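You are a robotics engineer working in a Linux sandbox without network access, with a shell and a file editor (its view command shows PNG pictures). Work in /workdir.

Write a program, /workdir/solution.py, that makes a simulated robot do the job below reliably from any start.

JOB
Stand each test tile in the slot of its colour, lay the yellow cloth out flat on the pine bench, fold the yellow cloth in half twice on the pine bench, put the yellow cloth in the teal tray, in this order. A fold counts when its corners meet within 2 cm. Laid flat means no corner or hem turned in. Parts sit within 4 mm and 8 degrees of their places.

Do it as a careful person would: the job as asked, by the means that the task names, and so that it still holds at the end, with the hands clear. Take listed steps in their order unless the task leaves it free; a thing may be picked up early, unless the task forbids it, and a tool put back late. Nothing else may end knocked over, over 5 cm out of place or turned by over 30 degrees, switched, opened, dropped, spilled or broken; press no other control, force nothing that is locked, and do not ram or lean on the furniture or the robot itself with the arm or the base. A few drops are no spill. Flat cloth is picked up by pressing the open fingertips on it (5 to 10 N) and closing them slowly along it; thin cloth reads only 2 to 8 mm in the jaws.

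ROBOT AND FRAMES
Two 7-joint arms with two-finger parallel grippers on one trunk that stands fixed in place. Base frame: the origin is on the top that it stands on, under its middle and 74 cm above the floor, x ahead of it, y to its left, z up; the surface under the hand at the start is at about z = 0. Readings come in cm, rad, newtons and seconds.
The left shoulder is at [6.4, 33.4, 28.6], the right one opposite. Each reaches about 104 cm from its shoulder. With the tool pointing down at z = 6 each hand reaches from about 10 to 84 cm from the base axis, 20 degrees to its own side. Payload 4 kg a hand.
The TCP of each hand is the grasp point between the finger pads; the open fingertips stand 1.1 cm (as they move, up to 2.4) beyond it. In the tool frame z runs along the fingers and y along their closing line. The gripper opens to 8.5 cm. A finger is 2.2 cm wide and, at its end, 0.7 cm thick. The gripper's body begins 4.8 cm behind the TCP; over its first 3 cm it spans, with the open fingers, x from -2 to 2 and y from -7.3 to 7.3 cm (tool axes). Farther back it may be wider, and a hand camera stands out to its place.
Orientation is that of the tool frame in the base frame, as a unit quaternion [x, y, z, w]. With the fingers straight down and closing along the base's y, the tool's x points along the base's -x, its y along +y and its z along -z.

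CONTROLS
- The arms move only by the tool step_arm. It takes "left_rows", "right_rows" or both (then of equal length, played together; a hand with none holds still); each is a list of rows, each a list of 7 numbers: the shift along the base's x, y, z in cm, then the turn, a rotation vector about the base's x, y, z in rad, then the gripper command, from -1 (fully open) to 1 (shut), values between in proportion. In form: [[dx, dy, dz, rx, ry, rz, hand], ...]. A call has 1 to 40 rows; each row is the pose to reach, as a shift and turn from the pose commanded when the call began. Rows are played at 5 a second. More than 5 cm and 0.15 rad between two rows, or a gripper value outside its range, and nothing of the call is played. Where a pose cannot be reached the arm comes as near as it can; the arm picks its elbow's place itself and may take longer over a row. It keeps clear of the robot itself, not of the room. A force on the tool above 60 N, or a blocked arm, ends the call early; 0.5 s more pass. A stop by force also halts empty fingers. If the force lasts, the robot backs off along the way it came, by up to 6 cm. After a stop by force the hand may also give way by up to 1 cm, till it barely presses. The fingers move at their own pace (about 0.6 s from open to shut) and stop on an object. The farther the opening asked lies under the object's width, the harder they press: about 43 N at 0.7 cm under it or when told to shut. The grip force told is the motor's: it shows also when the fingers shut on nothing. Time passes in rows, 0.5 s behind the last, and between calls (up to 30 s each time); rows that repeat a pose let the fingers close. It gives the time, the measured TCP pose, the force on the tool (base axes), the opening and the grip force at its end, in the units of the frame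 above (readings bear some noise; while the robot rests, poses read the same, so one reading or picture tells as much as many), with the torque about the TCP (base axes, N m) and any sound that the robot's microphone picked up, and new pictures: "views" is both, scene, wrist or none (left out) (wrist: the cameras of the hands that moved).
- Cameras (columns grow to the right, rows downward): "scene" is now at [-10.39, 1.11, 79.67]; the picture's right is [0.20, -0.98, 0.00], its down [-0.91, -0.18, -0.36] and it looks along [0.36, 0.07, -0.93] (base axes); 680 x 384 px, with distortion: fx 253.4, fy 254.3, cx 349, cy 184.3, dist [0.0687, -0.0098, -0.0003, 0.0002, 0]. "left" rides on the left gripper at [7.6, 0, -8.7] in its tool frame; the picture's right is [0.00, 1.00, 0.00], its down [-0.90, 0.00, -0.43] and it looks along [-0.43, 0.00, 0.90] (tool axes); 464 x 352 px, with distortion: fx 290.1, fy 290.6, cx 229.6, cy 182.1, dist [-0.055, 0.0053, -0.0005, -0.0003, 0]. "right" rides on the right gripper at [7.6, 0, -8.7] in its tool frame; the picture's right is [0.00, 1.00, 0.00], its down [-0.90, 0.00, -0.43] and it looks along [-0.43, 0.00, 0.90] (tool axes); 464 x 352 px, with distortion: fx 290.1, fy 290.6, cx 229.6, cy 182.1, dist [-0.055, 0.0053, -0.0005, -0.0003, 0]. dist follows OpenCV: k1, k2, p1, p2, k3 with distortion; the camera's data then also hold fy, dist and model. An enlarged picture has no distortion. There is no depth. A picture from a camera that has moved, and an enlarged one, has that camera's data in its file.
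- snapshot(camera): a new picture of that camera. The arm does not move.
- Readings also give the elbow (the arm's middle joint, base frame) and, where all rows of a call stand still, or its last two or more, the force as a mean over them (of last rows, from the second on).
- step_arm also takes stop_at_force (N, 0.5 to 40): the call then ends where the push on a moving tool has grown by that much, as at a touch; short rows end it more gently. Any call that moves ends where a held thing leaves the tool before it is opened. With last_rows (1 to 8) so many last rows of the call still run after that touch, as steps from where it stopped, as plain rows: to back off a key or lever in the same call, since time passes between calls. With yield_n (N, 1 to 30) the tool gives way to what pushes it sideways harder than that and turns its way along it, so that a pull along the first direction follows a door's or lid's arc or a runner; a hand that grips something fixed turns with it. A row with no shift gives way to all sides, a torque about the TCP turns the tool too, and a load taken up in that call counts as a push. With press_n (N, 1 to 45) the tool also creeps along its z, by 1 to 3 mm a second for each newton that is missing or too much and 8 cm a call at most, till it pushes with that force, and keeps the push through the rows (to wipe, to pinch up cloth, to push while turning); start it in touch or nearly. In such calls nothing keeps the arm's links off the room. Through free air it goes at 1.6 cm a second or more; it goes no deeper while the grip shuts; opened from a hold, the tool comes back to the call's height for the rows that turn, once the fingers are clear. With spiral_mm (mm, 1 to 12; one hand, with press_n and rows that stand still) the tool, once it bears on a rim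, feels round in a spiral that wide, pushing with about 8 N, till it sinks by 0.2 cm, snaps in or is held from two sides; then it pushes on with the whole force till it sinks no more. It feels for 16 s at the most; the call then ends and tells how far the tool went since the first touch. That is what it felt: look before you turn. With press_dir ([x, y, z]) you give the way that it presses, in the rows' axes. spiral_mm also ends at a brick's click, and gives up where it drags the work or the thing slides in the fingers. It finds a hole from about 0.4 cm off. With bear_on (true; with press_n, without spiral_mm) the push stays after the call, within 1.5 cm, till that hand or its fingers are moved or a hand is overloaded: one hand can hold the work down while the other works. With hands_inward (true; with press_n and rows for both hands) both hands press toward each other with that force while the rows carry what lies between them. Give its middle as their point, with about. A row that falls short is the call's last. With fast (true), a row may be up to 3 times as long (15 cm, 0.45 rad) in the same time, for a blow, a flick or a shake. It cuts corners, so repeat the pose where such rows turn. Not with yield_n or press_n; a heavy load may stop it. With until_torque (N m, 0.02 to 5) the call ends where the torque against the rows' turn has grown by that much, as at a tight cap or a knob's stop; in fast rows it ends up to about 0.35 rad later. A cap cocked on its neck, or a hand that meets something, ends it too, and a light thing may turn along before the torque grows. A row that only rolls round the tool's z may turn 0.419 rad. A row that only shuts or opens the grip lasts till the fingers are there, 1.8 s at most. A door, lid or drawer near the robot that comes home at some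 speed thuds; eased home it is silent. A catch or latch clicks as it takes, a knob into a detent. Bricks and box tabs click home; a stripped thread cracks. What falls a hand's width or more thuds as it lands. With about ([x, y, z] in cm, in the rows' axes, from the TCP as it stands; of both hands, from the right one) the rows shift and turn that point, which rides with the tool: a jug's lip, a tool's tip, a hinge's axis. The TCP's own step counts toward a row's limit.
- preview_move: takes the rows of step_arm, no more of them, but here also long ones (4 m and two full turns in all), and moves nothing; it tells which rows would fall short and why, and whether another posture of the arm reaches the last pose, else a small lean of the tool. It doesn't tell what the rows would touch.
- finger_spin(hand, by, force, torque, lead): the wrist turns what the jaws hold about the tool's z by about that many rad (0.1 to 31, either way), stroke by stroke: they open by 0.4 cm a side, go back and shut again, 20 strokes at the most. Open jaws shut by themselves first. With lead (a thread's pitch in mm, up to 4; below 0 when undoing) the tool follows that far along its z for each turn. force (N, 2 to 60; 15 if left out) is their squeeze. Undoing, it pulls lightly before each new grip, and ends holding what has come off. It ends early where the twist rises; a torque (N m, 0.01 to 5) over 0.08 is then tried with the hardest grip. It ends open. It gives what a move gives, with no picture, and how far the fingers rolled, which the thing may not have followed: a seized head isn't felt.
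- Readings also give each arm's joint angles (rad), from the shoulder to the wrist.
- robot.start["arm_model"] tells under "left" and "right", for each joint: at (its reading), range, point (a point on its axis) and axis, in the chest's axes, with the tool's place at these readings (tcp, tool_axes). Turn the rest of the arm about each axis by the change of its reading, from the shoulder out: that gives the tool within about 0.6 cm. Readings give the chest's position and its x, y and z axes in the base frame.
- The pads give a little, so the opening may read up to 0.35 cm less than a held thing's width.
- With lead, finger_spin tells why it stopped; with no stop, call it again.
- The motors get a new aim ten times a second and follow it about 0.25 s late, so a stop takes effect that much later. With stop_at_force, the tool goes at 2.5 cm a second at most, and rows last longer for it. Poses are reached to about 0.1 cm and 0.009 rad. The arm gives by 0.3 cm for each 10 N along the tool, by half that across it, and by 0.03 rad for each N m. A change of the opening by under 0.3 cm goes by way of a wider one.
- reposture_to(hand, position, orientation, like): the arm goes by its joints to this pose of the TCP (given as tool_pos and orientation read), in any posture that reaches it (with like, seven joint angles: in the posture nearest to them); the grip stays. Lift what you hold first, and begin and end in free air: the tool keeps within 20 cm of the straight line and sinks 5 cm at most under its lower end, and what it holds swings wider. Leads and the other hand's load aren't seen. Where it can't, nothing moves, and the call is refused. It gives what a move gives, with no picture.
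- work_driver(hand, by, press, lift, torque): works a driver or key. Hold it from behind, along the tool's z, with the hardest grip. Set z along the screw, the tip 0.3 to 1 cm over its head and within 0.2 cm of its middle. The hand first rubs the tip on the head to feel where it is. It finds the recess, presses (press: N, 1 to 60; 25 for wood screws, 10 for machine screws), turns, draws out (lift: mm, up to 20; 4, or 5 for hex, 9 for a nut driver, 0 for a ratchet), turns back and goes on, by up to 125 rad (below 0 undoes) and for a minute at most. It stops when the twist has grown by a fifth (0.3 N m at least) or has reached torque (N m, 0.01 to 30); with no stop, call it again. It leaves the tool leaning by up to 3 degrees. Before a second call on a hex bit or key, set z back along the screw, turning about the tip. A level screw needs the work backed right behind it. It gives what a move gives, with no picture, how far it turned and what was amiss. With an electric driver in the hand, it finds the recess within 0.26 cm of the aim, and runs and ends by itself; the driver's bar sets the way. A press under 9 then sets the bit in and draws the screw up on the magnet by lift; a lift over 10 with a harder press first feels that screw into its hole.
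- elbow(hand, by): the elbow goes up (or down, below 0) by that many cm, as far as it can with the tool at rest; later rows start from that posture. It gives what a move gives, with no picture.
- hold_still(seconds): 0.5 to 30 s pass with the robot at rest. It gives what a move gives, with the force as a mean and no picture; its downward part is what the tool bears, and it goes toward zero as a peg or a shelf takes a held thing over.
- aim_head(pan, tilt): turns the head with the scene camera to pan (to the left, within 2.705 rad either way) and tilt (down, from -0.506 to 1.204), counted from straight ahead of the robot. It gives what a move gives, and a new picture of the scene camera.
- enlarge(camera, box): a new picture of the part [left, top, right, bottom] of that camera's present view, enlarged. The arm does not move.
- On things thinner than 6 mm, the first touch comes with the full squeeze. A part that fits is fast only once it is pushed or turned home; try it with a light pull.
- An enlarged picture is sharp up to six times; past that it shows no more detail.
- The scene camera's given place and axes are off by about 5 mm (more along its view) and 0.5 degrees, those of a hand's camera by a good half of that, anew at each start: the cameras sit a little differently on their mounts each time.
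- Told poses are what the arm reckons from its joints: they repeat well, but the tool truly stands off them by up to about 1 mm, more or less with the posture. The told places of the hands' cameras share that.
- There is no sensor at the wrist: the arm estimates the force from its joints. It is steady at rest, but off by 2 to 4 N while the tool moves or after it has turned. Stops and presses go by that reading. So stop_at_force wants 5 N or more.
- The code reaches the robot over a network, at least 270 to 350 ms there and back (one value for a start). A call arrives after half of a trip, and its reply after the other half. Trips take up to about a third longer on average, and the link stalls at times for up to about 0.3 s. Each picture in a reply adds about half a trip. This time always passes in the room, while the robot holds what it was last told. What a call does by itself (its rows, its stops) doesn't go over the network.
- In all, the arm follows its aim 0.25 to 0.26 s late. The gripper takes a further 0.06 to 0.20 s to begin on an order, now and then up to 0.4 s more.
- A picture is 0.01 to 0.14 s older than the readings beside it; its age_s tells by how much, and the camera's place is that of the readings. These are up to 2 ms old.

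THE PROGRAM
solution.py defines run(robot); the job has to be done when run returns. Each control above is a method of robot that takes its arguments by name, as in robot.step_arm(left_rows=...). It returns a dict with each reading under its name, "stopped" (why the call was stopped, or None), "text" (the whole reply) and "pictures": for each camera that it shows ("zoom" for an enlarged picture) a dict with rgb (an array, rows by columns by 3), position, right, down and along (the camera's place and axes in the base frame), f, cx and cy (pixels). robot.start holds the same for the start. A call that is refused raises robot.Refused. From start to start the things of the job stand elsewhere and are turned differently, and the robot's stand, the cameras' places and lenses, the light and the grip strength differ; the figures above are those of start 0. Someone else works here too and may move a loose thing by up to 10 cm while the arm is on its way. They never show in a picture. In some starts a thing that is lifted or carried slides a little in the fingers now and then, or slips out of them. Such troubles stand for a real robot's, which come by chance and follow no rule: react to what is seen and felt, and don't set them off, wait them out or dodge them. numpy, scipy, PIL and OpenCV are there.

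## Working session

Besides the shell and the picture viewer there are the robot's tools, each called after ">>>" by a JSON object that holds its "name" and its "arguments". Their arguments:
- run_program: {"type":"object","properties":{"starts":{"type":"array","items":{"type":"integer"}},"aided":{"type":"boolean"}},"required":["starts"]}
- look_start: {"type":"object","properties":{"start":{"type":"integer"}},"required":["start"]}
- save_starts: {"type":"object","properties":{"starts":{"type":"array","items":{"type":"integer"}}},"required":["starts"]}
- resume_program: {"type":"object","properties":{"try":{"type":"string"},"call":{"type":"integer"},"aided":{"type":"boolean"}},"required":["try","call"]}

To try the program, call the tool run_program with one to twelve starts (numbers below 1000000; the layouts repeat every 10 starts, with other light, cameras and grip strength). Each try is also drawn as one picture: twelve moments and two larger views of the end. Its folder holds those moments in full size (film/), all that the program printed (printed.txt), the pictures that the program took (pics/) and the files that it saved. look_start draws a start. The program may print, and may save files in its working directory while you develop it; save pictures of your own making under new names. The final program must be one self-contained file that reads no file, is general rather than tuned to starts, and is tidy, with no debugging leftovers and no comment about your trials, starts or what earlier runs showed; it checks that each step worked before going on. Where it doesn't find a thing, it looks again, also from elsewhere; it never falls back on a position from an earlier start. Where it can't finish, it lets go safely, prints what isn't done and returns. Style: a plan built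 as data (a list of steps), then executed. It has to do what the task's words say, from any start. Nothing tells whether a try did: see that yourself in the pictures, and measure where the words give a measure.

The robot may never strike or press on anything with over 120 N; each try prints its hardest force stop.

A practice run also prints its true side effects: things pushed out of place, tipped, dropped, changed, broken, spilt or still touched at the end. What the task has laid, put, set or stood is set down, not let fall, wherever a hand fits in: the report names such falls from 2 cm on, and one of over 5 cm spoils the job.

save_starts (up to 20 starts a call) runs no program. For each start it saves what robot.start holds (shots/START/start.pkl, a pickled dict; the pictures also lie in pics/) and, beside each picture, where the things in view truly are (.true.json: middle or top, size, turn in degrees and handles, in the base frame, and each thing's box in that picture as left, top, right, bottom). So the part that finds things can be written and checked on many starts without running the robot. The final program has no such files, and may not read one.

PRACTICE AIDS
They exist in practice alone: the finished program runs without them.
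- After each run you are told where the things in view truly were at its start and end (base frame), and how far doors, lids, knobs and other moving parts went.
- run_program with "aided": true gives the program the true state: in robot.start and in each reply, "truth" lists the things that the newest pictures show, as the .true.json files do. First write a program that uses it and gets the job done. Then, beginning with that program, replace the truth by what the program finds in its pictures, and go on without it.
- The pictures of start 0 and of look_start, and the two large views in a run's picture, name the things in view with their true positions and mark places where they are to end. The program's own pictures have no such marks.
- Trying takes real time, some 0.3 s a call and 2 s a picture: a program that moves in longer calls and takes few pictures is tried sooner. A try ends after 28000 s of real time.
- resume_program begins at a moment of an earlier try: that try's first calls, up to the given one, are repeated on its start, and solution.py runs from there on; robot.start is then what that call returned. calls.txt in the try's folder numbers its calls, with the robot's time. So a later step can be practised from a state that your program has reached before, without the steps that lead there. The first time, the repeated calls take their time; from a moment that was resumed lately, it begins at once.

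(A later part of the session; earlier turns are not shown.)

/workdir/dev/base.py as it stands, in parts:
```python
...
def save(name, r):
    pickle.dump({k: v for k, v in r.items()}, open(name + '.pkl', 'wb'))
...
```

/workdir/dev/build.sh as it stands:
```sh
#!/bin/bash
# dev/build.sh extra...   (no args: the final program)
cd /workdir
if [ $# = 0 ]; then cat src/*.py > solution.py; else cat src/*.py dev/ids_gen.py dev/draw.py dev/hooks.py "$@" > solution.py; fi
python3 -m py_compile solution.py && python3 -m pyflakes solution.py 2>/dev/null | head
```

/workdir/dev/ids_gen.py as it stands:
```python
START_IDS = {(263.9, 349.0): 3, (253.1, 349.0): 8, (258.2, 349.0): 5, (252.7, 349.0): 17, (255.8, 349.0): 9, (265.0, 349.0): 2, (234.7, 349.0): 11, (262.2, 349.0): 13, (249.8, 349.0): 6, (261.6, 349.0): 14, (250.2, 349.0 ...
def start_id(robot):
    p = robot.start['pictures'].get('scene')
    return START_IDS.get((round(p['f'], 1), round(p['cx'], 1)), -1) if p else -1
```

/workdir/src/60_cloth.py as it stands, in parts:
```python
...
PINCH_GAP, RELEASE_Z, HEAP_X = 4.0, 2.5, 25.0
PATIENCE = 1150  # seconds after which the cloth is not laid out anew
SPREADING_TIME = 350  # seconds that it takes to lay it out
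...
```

>>> {"name": "run_program", "arguments": {"starts": [130,131,132,133,134,135,136,137,138,139], "aided": false}}

```text
start 130: the program ran to its end; ended at 667 s after 221 calls; force stops 0; side effects: none; picture: runs/050_start130/film.png
truly, at the start (base frame, cm): curing rest middle [38.8, -63.7, 2.3], turned 99.0 degrees; green test tile middle [38.0, -77.0, 3.9], turned 99.0 degrees; red test tile middle [49.1, -75.3, 3.9], turned 99.0 degrees; cream test tile middle [32.5, -77.9, 3.9], turned 99.0 degrees; blue test tile middle [43.6, -76.2, 3.9], turned 99.0 degrees; yellow cloth middle [23.9, -14.1, 1.7], its own corners [[25.1, -12.3, 1.4], [36.3, -14.5, 0.9], [19.9, -20.1, 0.1], [12.4, -9.5, 0.1]], 28% lying open; pine bench top [17.0, -24.2, 0.0], turned -90.0 degrees; linen tray top [46.9, -17.4, 0.4], turned 89.0 degrees; curing leaflet middle [3.8, -61.2, 13.3], turned 95.0 degrees; teal tray middle [46.9, -17.4, 1.3], turned 89.0 degrees; blue work shorts middle [40.1, 16.9, 3.4], its own corners (two of the hem, then the upper outer ends) [[44.7, 15.9, 0.1], [43.8, 28.8, 0.1], [33.4, 28.7, 0.6], [30.8, 13.9, 0.2]], the middle of its top edge [38.1, 24.5, 0.1], 18% lying open; curing board middle [39.7, -69.7, 0.5], turned 99.0 degrees
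truly, at the end (base frame, cm): curing rest middle [38.8, -63.7, 2.3], turned 99.0 degrees; green test tile middle [45.6, -62.6, 5.1], turned 98.0 degrees; yellow cloth middle [46.4, -17.3, 0.7], its own corners [[40.4, -23.7, 0.5], [40.0, -23.4, 0.5], [40.0, -23.7, 1.8], [40.0, -22.5, 1.5]], 26% lying open; pine bench top [17.0, -24.2, 0.0], turned -90.0 degrees; linen tray top [47.6, -17.0, 0.4], turned 90.0 degrees; blue work shorts middle [40.3, 17.0, 3.3], its own corners (two of the hem, then the upper outer ends) [[44.7, 15.9, 0.1], [43.8, 28.9, 0.1], [33.4, 28.7, 0.6], [30.8, 13.9, 0.2]], the middle of its top edge [38.1, 24.5, 0.1], 18% lying open; folded blue shorts middle [33.9, 59.5, 2.4], turned 91.0 degrees; folded blue shorts middle [34.7, 59.8, 0.8], turned 89.0 degrees; teal tray middle [47.6, -17.0, 1.3], turned 90.0 degrees
All steps are carried out.

start 131: the program ran to its end; ended at 1181 s after 384 calls; force stops 0; side effects: none; picture: runs/050_start131/film.png
truly, at the start (base frame, cm): curing rest middle [37.5, -77.3, 2.3], turned 85.0 degrees; red test tile middle [44.6, -91.0, 3.9], turned 85.0 degrees; cream test tile middle [27.9, -89.4, 3.9], turned 85.0 degrees; yellow cloth middle [23.9, -29.1, 1.7], its own corners [[25.1, -27.3, 1.4], [36.3, -29.5, 0.9], [19.9, -35.1, 0.1], [12.4, -24.5, 0.1]], 28% lying open; pine bench top [17.0, -39.2, 0.0], turned -90.0 degrees; linen tray top [46.8, -30.9, 0.4], turned 93.0 degrees; curing leaflet middle [9.1, -81.9, 13.3], turned 91.0 degrees; blue work shorts middle [40.1, 1.9, 3.4], its own corners (two of the hem, then the upper outer ends) [[44.7, 0.9, 0.1], [43.8, 13.8, 0.1], [33.4, 13.7, 0.6], [30.8, -1.1, 0.2]], the middle of its top edge [38.1, 9.5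, 0.1], 18% lying open; teal tray middle [46.8, -30.9, 1.3], turned 93.0 degrees
truly, at the end (base frame, cm): curing rest middle [37.5, -77.3, 2.3], turned 85.0 degrees; green test tile middle [44.4, -77.8, 5.1], turned 85.0 degrees; yellow cloth middle [23.2, -34.3, 0.7], its own corners [[19.5, -26.9, 1.2], [24.1, -44.9, 0.5], [24.5, -29.1, 1.0], [23.4, -17.7, 0.5]], 52% lying open; pine bench top [17.0, -39.2, 0.0], turned -90.0 degrees; linen tray top [46.8, -58.1, 0.4], turned 90.0 degrees; teal tray middle [46.8, -58.1, 1.3], turned 90.0 degrees; folded blue shorts middle [33.9, 44.5, 2.4], turned 91.0 degrees; curing leaflet middle [9.1, -81.9, 13.3], turned 91.0 degrees; folded blue shorts middle [34.7, 44.8, 0.8], turned 89.0 degrees; blue work shorts middle [40.3, 2.0, 3.3], its own corners (two of the hem, then the upper outer ends) [[44.7, 0.9, 0.1], [43.8, 13.9, 0.1], [33.4, 13.7, 0.6], [30.8, -1.1, 0.2]], the middle of its top edge [38.1, 9.5, 0.1], 18% lying open; curing board middle [36.9, -83.3, 0.5], turned 85.0 degrees
Could not fold the cloth in half again: the cloth does not lie square.
Could not lay the cloth out flat: the cloth does not come to lie flat.
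Not done: lay the cloth out flat; draw the cloth square; fold the cloth in half; fold the cloth in half again; see that the corners of the cloth meet; slide the tray back; put the cloth in the tray.

start 132: the program ran to its end; ended at 1465 s after 455 calls; force stops 0; side effects: none; picture: runs/050_start132/film.png
truly, at the start (base frame, cm): curing rest middle [41.4, -61.9, 2.3], turned 82.0 degrees; green test tile middle [36.8, -74.4, 3.9], turned 82.0 degrees; red test tile middle [47.9, -76.0, 3.9], turned 82.0 degrees; cream test tile middle [31.2, -73.6, 3.9], turned 82.0 degrees; blue test tile middle [42.3, -75.2, 3.9], turned 82.0 degrees; yellow cloth middle [23.9, -14.1, 1.7], its own corners [[25.1, -12.3, 1.4], [36.4, -14.5, 0.9], [19.9, -20.1, 0.1], [12.4, -9.5, 0.1]], 28% lying open; pine bench top [17.0, -24.2, 0.0], turned -90.0 degrees; linen tray top [45.5, -18.0, 0.4], turned 90.0 degrees; curing leaflet middle [10.6, -63.7, 13.3], turned 100.0 degrees; teal tray middle [45.5, -18.0, 1.3], turned 90.0 degrees; blue work shorts middle [40.1, 16.9, 3.4], its own corners (two of the hem, then the upper outer ends) [[44.7, 15.9, 0.1], [43.8, 28.8, 0.1], [33.4, 28.7, 0.6], [30.8, 13.9, 0.2]], the middle of its top edge [38.1, 24.5, 0.1], 18% lying open; curing board middle [40.5, -67.9, 0.5], turned 82.0 degrees
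truly, at the end (base frame, cm): curing rest middle [41.5, -62.0, 2.3], turned 82.0 degrees; green test tile middle [48.4, -63.0, 5.1], turned 82.0 degrees; red test tile middle [43.9, -62.2, 5.1], turned 82.0 degrees; cream test tile middle [39.3, -61.7, 5.1], turned 82.0 degrees; yellow cloth middle [46.9, -18.1, 0.7], its own corners [[40.3, -24.3, 1.3], [41.2, -23.2, 2.4], [41.0, -24.4, 0.5], [40.4, -24.7, 0.5]], 27% lying open; pine bench top [17.0, -24.2, 0.0], turned -90.0 degrees; linen tray top [47.6, -17.9, 0.4], turned 90.0 degrees; blue work shorts middle [40.4, 17.1, 3.3], its own corners (two of the hem, then the upper outer ends) [[44.7, 15.9, 0.1], [43.8, 28.9, 0.1], [33.4, 28.7, 0.6], [30.8, 13.9, 0.2]], the middle of its top edge [38.1, 24.5, 0.1], 18% lying open; teal tray middle [47.6, -17.9, 1.3], turned 90.0 degrees; folded blue shorts middle [33.9, 59.5, 2.4], turned 91.0 degrees; folded blue shorts middle [34.7, 59.8, 0.8], turned 89.0 degrees
Could not fold the cloth in half again: the cloth does not lie square.
Could not fold the cloth in half again: the cloth does not lie square.
All steps are carried out.

start 133: the program ran to its end; ended at 1405 s after 442 calls; force stops 0; side effects: none; picture: runs/050_start133/film.png
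truly, at the start (base frame, cm): curing rest middle [42.1, -60.9, 2.3], turned 88.0 degrees; green test tile middle [38.8, -73.8, 3.9], turned 88.0 degrees; red test tile middle [50.0, -74.2, 3.9], turned 88.0 degrees; cream test tile middle [33.2, -73.6, 3.9], turned 88.0 degrees; blue test tile middle [44.4, -74.0, 3.9], turned 88.0 degrees; yellow cloth middle [23.9, -14.1, 1.7], its own corners [[25.1, -12.3, 1.4], [36.3, -14.5, 0.9], [19.9, -20.1, 0.1], [12.4, -9.5, 0.1]], 28% lying open; pine bench top [17.0, -24.2, 0.0], turned -90.0 degrees; linen tray top [47.2, -14.5, 0.4], turned 89.0 degrees; curing leaflet middle [8.7, -62.9, 13.3], turned 109.0 degrees; teal tray middle [47.2, -14.5, 1.3], turned 89.0 degrees; curing board middle [41.9, -66.9, 0.5], turned 88.0 degrees; blue work shorts middle [40.1, 16.9, 3.4], its own corners (two of the hem, then the upper outer ends) [[44.7, 15.9, 0.1], [43.8, 28.8, 0.1], [33.4, 28.7, 0.6], [30.8, 13.9, 0.2]], the middle of its top edge [38.1, 24.5, 0.1], 18% lying open
truly, at the end (base frame, cm): curing rest middle [42.1, -60.9, 2.3], turned 88.0 degrees; green test tile middle [49.1, -61.3, 5.1], turned 88.0 degrees; yellow cloth middle [47.2, -14.8, 0.7], its own corners [[40.6, -21.4, 0.6], [41.4, -21.2, 0.5], [40.8, -21.2, 2.2], [40.7, -21.0, 0.7]], 27% lying open; pine bench top [17.0, -24.2, 0.0], turned -90.0 degrees; linen tray top [48.1, -14.2, 0.4], turned 90.0 degrees; blue work shorts middle [40.4, 17.0, 3.3], its own corners (two of the hem, then the upper outer ends) [[44.7, 15.9, 0.1], [43.8, 28.9, 0.1], [33.4, 28.7, 0.6], [30.8, 13.9, 0.2]], the middle of its top edge [38.1, 24.5, 0.1], 18% lying open; folded blue shorts middle [33.9, 59.5, 2.4], turned 91.0 degrees; folded blue shorts middle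 [34.7, 59.8, 0.8], turned 89.0 degrees; teal tray middle [48.1, -14.2, 1.3], turned 90.0 degrees
Could not fold the cloth in half again: the fingers do not get hold of the cloth.
All steps are carried out.

start 134: the program ran to its end; ended at 651 s after 209 calls; force stops 0; side effects: none; picture: runs/050_start134/film.png
truly, at the start (base frame, cm): curing rest middle [37.9, -75.7, 2.3], turned 92.0 degrees; green test tile middle [35.6, -88.8, 3.9], turned 92.0 degrees; red test tile middle [46.8, -88.4, 3.9], turned 92.0 degrees; cream test tile middle [30.0, -89.1, 3.9], turned 92.0 degrees; blue test tile middle [41.2, -88.6, 3.9], turned 92.0 degrees; yellow cloth middle [23.9, -29.1, 1.7], its own corners [[25.1, -27.3, 1.4], [36.3, -29.6, 1.0], [19.9, -35.1, 0.1], [12.4, -24.5, 0.1]], 28% lying open; pine bench top [17.0, -39.2, 0.0], turned -90.0 degrees; linen tray top [45.7, -32.9, 0.4], turned 88.0 degrees; curing leaflet middle [5.8, -74.9, 13.3], turned 104.0 degrees; blue work shorts middle [40.1, 1.9, 3.4], its own corners (two of the hem, then the upper outer ends) [[44.7, 0.9, 0.1], [43.8, 13.8, 0.1], [33.4, 13.7, 0.6], [30.8, -1.1, 0.2]], the middle of its top edge [38.1, 9.5, 0.1], 18% lying open
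truly, at the end (base frame, cm): curing rest middle [37.9, -75.8, 2.3], turned 92.0 degrees; yellow cloth middle [46.9, -33.4, 0.7], its own corners [[40.5, -39.2, 0.5], [40.2, -39.1, 0.7], [39.8, -39.9, 0.8], [40.6, -39.6, 0.9]], 27% lying open; pine bench top [17.0, -39.2, 0.0], turned -90.0 degrees; linen tray top [48.5, -33.2, 0.4], turned 90.0 degrees; blue work shorts middle [40.4, 2.1, 3.3], its own corners (two of the hem, then the upper outer ends) [[44.7, 0.9, 0.1], [43.8, 13.9, 0.1], [33.4, 13.7, 0.6], [30.8, -1.1, 0.2]], the middle of its top edge [38.1, 9.5, 0.1], 18% lying open; folded blue shorts middle [33.9, 44.5, 2.4], turned 91.0 degrees; folded blue shorts middle [34.7, 44.8, 0.8], turned 89.0 degrees; teal tray middle [48.5, -33.2, 1.3], turned 90.0 degrees
All steps are carried out.

start 135: the program ran to its end; ended at 931 s after 295 calls; force stops 0; side effects: none; picture: runs/050_start135/film.png
truly, at the start (base frame, cm): curing rest middle [42.7, -63.4, 2.3], turned 60.0 degrees; green test tile middle [33.7, -73.3, 3.9], turned 60.0 degrees; red test tile middle [43.4, -78.9, 3.9], turned 60.0 degrees; cream test tile middle [28.9, -70.4, 3.9], turned 60.0 degrees; blue test tile middle [38.6, -76.1, 3.9], turned 60.0 degrees; yellow cloth middle [23.9, -14.1, 1.7], its own corners [[25.1, -12.3, 1.4], [36.4, -14.5, 0.9], [19.9, -20.1, 0.1], [12.4, -9.5, 0.1]], 28% lying open; pine bench top [17.0, -24.2, 0.0], turned -90.0 degrees; linen tray top [45.5, -18.0, 0.4], turned 90.0 degrees; curing leaflet middle [9.7, -67.9, 13.3], turned 94.0 degrees; teal tray middle [45.5, -18.0, 1.3], turned 90.0 degrees; blue work shorts middle [40.1, 16.9, 3.4], its own corners (two of the hem, then the upper outer ends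) [[44.7, 15.9, 0.1], [43.8, 28.8, 0.1], [33.4, 28.7, 0.6], [30.8, 13.9, 0.2]], the middle of its top edge [38.1, 24.5, 0.1], 18% lying open; curing board middle [39.7, -68.6, 0.5], turned 60.0 degrees
truly, at the end (base frame, cm): curing rest middle [42.7, -63.3, 2.3], turned 60.0 degrees; blue test tile middle [36.8, -59.8, 5.1], turned 60.0 degrees; yellow cloth middle [46.8, -18.6, 0.7], its own corners [[40.4, -25.2, 1.0], [40.7, -24.8, 1.0], [41.1, -25.1, 0.5], [40.5, -25.1, 0.9]], 27% lying open; pine bench top [17.0, -24.2, 0.0], turned -90.0 degrees; linen tray top [47.9, -18.2, 0.4], turned 90.0 degrees; blue work shorts middle [40.8, 16.9, 3.1], its own corners (two of the hem, then the upper outer ends) [[44.7, 15.9, 0.1], [43.3, 29.1, 0.1], [33.0, 28.1, 0.7], [30.8, 13.9, 0.2]], the middle of its top edge [38.1, 24.4, 0.1], 18% lying open; teal tray middle [47.9, -18.2, 1.3], turned 90.0 degrees; folded blue shorts middle [33.9, 59.5, 2.4], turned 91.0 degrees; folded blue shorts middle [34.7, 59.8, 0.8], turned 89.0 degrees
All steps are carried out.

start 136: the program ran to its end; ended at 1289 s after 412 calls; force stops 0; side effects: none; picture: runs/050_start136/film.png
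truly, at the start (base frame, cm): curing rest middle [41.9, -60.8, 2.3], turned 88.0 degrees; green test tile middle [38.6, -73.7, 3.9], turned 88.0 degrees; red test tile middle [49.8, -74.1, 3.9], turned 88.0 degrees; cream test tile middle [33.0, -73.5, 3.9], turned 88.0 degrees; blue test tile middle [44.2, -73.9, 3.9], turned 88.0 degrees; yellow cloth middle [23.9, -14.1, 1.7], its own corners [[25.1, -12.3, 1.4], [36.3, -14.5, 0.9], [19.9, -20.1, 0.1], [12.4, -9.5, 0.1]], 28% lying open; pine bench top [17.0, -24.2, 0.0], turned -90.0 degrees; linen tray top [45.5, -18.0, 0.4], turned 90.0 degrees; curing leaflet middle [13.5, -63.6, 13.3], turned 87.0 degrees; teal tray middle [45.5, -18.0, 1.3], turned 90.0 degrees; curing board middle [41.7, -66.8, 0.5], turned 88.0 degrees; blue work shorts middle [40.1, 16.9, 3.4], its own corners (two of the hem, then the upper outer ends) [[44.7, 15.9, 0.1], [43.8, 28.8, 0.1], [33.4, 28.7, 0.6], [30.8, 13.9, 0.2]], the middle of its top edge [38.1, 24.5, 0.1], 18% lying open
truly, at the end (base frame, cm): curing rest middle [41.9, -60.8, 2.3], turned 88.0 degrees; green test tile middle [48.8, -61.1, 5.1], turned 88.0 degrees; red test tile middle [44.2, -60.9, 5.1], turned 88.0 degrees; cream test tile middle [39.6, -60.8, 5.1], turned 88.0 degrees; blue test tile middle [35.0, -60.6, 5.1], turned 88.0 degrees; yellow cloth middle [40.3, -9.8, 0.5], its own corners [[25.5, -7.7, 0.1], [27.7, -5.0, 0.1], [47.5, -22.5, 0.1], [47.6, -22.5, 0.2]], 48% lying open; pine bench top [17.0, -24.2, 0.0], turned -90.0 degrees; linen tray top [45.4, -42.3, 0.4], turned 90.0 degrees; blue work shorts middle [40.5, 17.0, 3.2], its own corners (two of the hem, then the upper outer ends) [[44.7, 15.9, 0.1], [43.8, 28.9, 0.1], [33.3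, 28.6, 0.6], [30.8, 13.9, 0.2]], the middle of its top edge [38.1, 24.4, 0.1], 18% lying open; folded blue shorts middle [33.9, 59.5, 2.4], turned 91.0 degrees; folded blue shorts middle [34.7, 59.8, 0.8], turned 89.0 degrees
Could not fold the cloth in half again: the cloth does not lie square.
Could not fold the cloth in half again: the cloth does not lie square.
Could not lay the cloth out flat: the cloth does not come to lie flat.
Not done: lay the cloth out flat; draw the cloth square; fold the cloth in half; fold the cloth in half again; see that the corners of the cloth meet; slide the tray back; put the cloth in the tray.

start 137: the program ran to its end; ended at 1459 s after 466 calls; force stops 0; side effects: none; picture: runs/050_start137/film.png
truly, at the start (base frame, cm): curing rest middle [39.8, -63.8, 2.3], turned 96.0 degrees; green test tile middle [38.4, -77.0, 3.9], turned 96.0 degrees; red test tile middle [49.5, -75.8, 3.9], turned 96.0 degrees; cream test tile middle [32.8, -77.6, 3.9], turned 96.0 degrees; blue test tile middle [43.9, -76.4, 3.9], turned 96.0 degrees; yellow cloth middle [23.9, -14.1, 1.7], its own corners [[25.1, -12.3, 1.4], [36.3, -14.5, 0.9], [19.9, -20.1, 0.1], [12.4, -9.5, 0.1]], 28% lying open; pine bench top [17.0, -24.2, 0.0], turned -90.0 degrees; linen tray top [46.8, -17.4, 0.4], turned 92.0 degrees; curing leaflet middle [7.5, -63.2, 13.3], turned 80.0 degrees; curing board middle [40.4, -69.7, 0.5], turned 96.0 degrees; teal tray middle [46.8, -17.4, 1.3], turned 92.0 degrees; blue work shorts middle [40.1, 16.9, 3.4], its own corners (two of the hem, then the upper outer ends) [[44.7, 15.9, 0.1], [43.8, 28.8, 0.1], [33.4, 28.7, 0.6], [30.8, 13.9, 0.2]], the middle of its top edge [38.1, 24.5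, 0.1], 18% lying open
truly, at the end (base frame, cm): curing rest middle [39.8, -63.8, 2.3], turned 96.0 degrees; green test tile middle [46.7, -63.0, 5.1], turned 95.0 degrees; yellow cloth middle [46.7, -17.3, 0.8], its own corners [[40.8, -24.0, 0.5], [40.4, -23.5, 1.1], [40.3, -23.8, 1.4], [42.4, -21.8, 3.9]], 27% lying open; pine bench top [17.0, -24.2, 0.0], turned -90.0 degrees; linen tray top [47.7, -17.1, 0.4], turned 90.0 degrees; blue work shorts middle [40.3, 17.0, 3.3], its own corners (two of the hem, then the upper outer ends) [[44.7, 15.9, 0.1], [43.8, 28.8, 0.1], [33.4, 28.7, 0.6], [30.8, 13.9, 0.2]], the middle of its top edge [38.1, 24.5, 0.1], 18% lying open; folded blue shorts middle [33.9, 59.5, 2.4], turned 91.0 degrees; teal tray middle [47.7, -17.1, 1.3], turned 90.0 degrees; folded blue shorts middle [34.7, 59.8, 0.8], turned 89.0 degrees
All steps are carried out.

start 138: the program ran to its end; ended at 503 s after 154 calls; force stops 0; side effects: none; picture: runs/050_start138/film.png
truly, at the start (base frame, cm): curing rest middle [38.5, -77.0, 2.3], turned 88.0 degrees; green test tile middle [35.3, -90.0, 3.9], turned 88.0 degrees; red test tile middle [46.5, -90.3, 3.9], turned 88.0 degrees; cream test tile middle [29.7, -89.8, 3.9], turned 88.0 degrees; blue test tile middle [40.9, -90.1, 3.9], turned 88.0 degrees; yellow cloth middle [23.9, -29.1, 1.7], its own corners [[25.1, -27.3, 1.4], [36.5, -29.5, 0.9], [19.9, -35.1, 0.1], [12.4, -24.5, 0.1]], 28% lying open; pine bench top [17.0, -39.2, 0.0], turned -90.0 degrees; linen tray top [45.9, -34.2, 0.4], turned 93.0 degrees; curing leaflet middle [3.4, -68.5, 13.3], turned 105.0 degrees; blue work shorts middle [40.1, 1.9, 3.4], its own corners (two of the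 hem, then the upper outer ends) [[44.7, 0.9, 0.1], [43.8, 13.8, 0.1], [33.4, 13.7, 0.6], [30.8, -1.1, 0.2]], the middle of its top edge [38.1, 9.5, 0.1], 18% lying open; curing board middle [38.3, -83.0, 0.5], turned 88.0 degrees
truly, at the end (base frame, cm): yellow cloth middle [46.4, -34.1, 0.7], its own corners [[39.9, -40.5, 0.6], [39.7, -40.2, 0.8], [39.9, -40.7, 0.8], [40.2, -40.6, 0.5]], 26% lying open; pine bench top [17.0, -39.2, 0.0], turned -90.0 degrees; linen tray top [47.6, -33.8, 0.4], turned 90.0 degrees; blue work shorts middle [40.3, 2.0, 3.3], its own corners (two of the hem, then the upper outer ends) [[44.7, 0.9, 0.1], [43.8, 13.8, 0.1], [33.4, 13.7, 0.6], [30.8, -1.1, 0.2]], the middle of its top edge [38.1, 9.5, 0.1], 18% lying open; folded blue shorts middle [33.9, 44.5, 2.4], turned 91.0 degrees; folded blue shorts middle [34.7, 44.8, 0.8], turned 89.0 degrees; teal tray middle [47.6, -33.8, 1.3], turned 90.0 degrees
All steps are carried out.

start 139: the program ran to its end; ended at 919 s after 294 calls; force stops 0; side effects: none; picture: runs/050_start139/film.png
truly, at the start (base frame, cm): curing rest middle [38.6, -63.2, 2.3], turned 84.0 degrees; green test tile middle [34.3, -75.8, 3.9], turned 84.0 degrees; red test tile middle [45.5, -77.1, 3.9], turned 84.0 degrees; cream test tile middle [28.8, -75.2, 3.9], turned 84.0 degrees; blue test tile middle [39.9, -76.4, 3.9], turned 84.0 degrees; yellow cloth middle [23.9, -14.1, 1.7], its own corners [[25.1, -12.3, 1.4], [36.3, -14.5, 0.9], [19.9, -20.1, 0.1], [12.4, -9.5, 0.1]], 28% lying open; pine bench top [17.0, -24.2, 0.0], turned -90.0 degrees; linen tray top [46.8, -18.6, 0.4], turned 92.0 degrees; curing leaflet middle [1.5, -63.5, 13.3], turned 71.0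 degrees; teal tray middle [46.8, -18.6, 1.3], turned 92.0 degrees; blue work shorts middle [40.1, 16.9, 3.4], its own corners (two of the hem, then the upper outer ends) [[44.7, 15.9, 0.1], [43.8, 28.8, 0.1], [33.4, 28.7, 0.6], [30.8, 13.9, 0.2]], the middle of its top edge [38.1, 24.5, 0.1], 18% lying open; curing board middle [37.9, -69.2, 0.5], turned 84.0 degrees
truly, at the end (base frame, cm): curing rest middle [38.6, -63.2, 2.3], turned 84.0 degrees; green test tile middle [45.4, -63.9, 5.1], turned 84.0 degrees; yellow cloth middle [46.8, -18.9, 0.7], its own corners [[40.3, -25.4, 0.6], [40.3, -25.3, 0.5], [40.8, -25.0, 0.5], [40.7, -24.7, 1.7]], 27% lying open; pine bench top [17.0, -24.2, 0.0], turned -90.0 degrees; linen tray top [47.8, -18.4, 0.4], turned 90.0 degrees; blue work shorts middle [40.3, 17.0, 3.3], its own corners (two of the hem, then the upper outer ends) [[44.7, 15.9, 0.1], [43.8, 28.8, 0.1], [33.4, 28.7, 0.6], [30.8, 13.9, 0.2]], the middle of its top edge [38.1, 24.5, 0.1], 18% lying open; teal tray middle [47.8, -18.4, 1.3], turned 90.0 degrees; folded blue shorts middle [33.9, 59.5, 2.4], turned 91.0 degrees; folded blue shorts middle [34.7, 59.8, 0.8], turned 89.0 degrees
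Could not fold the cloth in half again: the fingers do not get hold of the cloth.
All steps are carried out.
```

```bash
cd /workdir; sed -i 's/^PATIENCE = 1150 /PATIENCE = 3600 /' src/60_cloth.py; dev/build.sh; diff tmp/final_050.py solution.py; python3 -c "import solution; print(solution.run, len(solution.PLAN))"; grep -c "truth\|open(\|imwrite\|pickle" solution.py; python3 - <<'E'
import numpy as np, glob
from scipy.spatial.distance import pdist
from PIL import Image
C={130:[[40.4,-23.7,0.5],[40.0,-23.4,0.5],[40.0,-23.7,1.8],[40.0,-22.5,1.5]],132:[[40.3,-24.3,1.3],[41.2,-23.2,2.4],[41.0,-24.4,0.5],[40.4,-24.7,0.5]],133:[[40.6,-21.4,0.6],[41.4,-21.2,0.5],[40.8,-21.2,2.2],[40.7,-21.0,0.7]],134:[[40.5,-39.2,0.5],[40.2,-39.1,0.7],[39.8,-39.9,0.8],[40.6,-39.6,0.9]],135:[[40.4,-25.2,1.0],[40.7,-24.8,1.0],[41.1,-25.1,0.5],[40.5,-25.1,0.9]],137:[[40.8,-24.0,0.5],[40.4,-23.5,1.1],[40.3,-23.8,1.4],[42.4,-21.8,3.9]],138:[[39.9,-40.5,0.6],[39.7,-40.2,0.8],[39.9,-40.7,0.8],[40.2,-40.6,0.5]],139:[[40.3,-25.4,0.6],[40.3,-25.3,0.5],[40.8,-25.0,0.5],[40.7,-24.7,1.7]]}
print({k:round(pdist(np.array(c)).max(),2) for k,c in C.items()})
W=Image.new('RGB',(1600,960))
for i,s in enumerate(range(130,140)):
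    f=Image.open(f'runs/050_start{s}/film.png').convert('RGB')
    W.paste(f.crop((960,410,1280,590)),((i%5)*320,(i//5)*480)); W.paste(f.crop((780,660,1100,960)),((i%5)*320,(i//5)*480+180))
W.save('tmp/end50.png')
E
```

```text
1070c1070
< PATIENCE = 1150  # seconds after which the cloth is not laid out anew
---
> PATIENCE = 3600  # seconds after which the cloth is not laid out anew
<function run at 0x7f9fa3bc79c0> 15
0
{130: np.float64(1.61), 132: np.float64(2.55), 133: np.float64(1.8), 134: np.float64(1.03), 135: np.float64(0.87), 137: np.float64(4.35), 138: np.float64(0.71), 139: np.float64(1.4)}
```

View /workdir/tmp/end50.png

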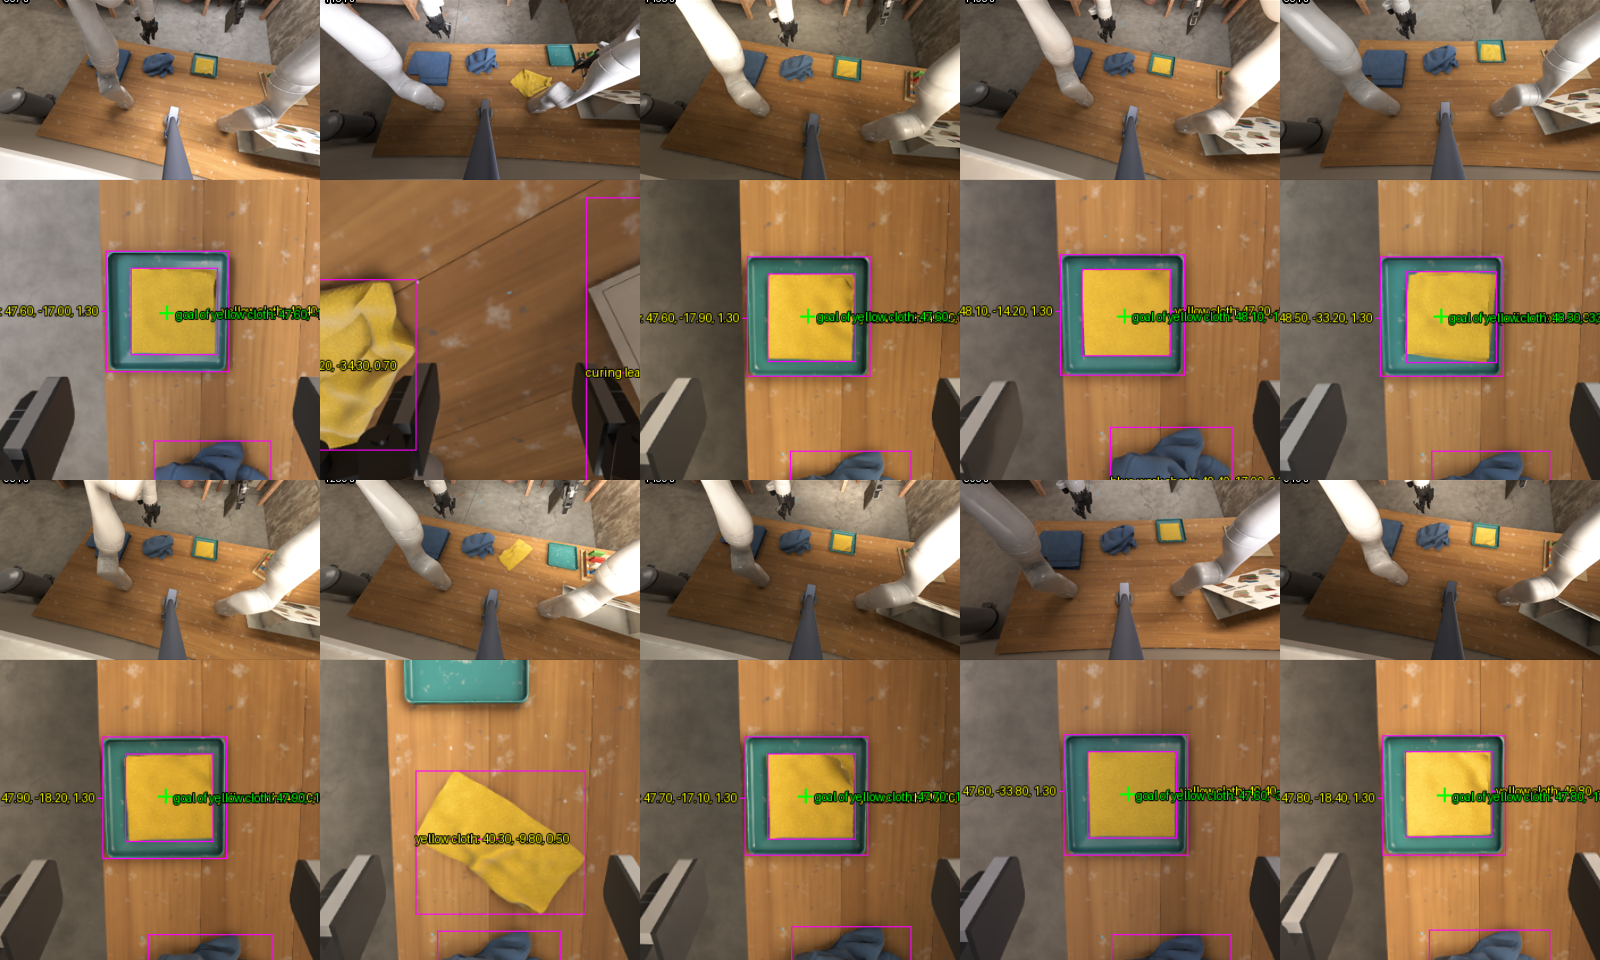

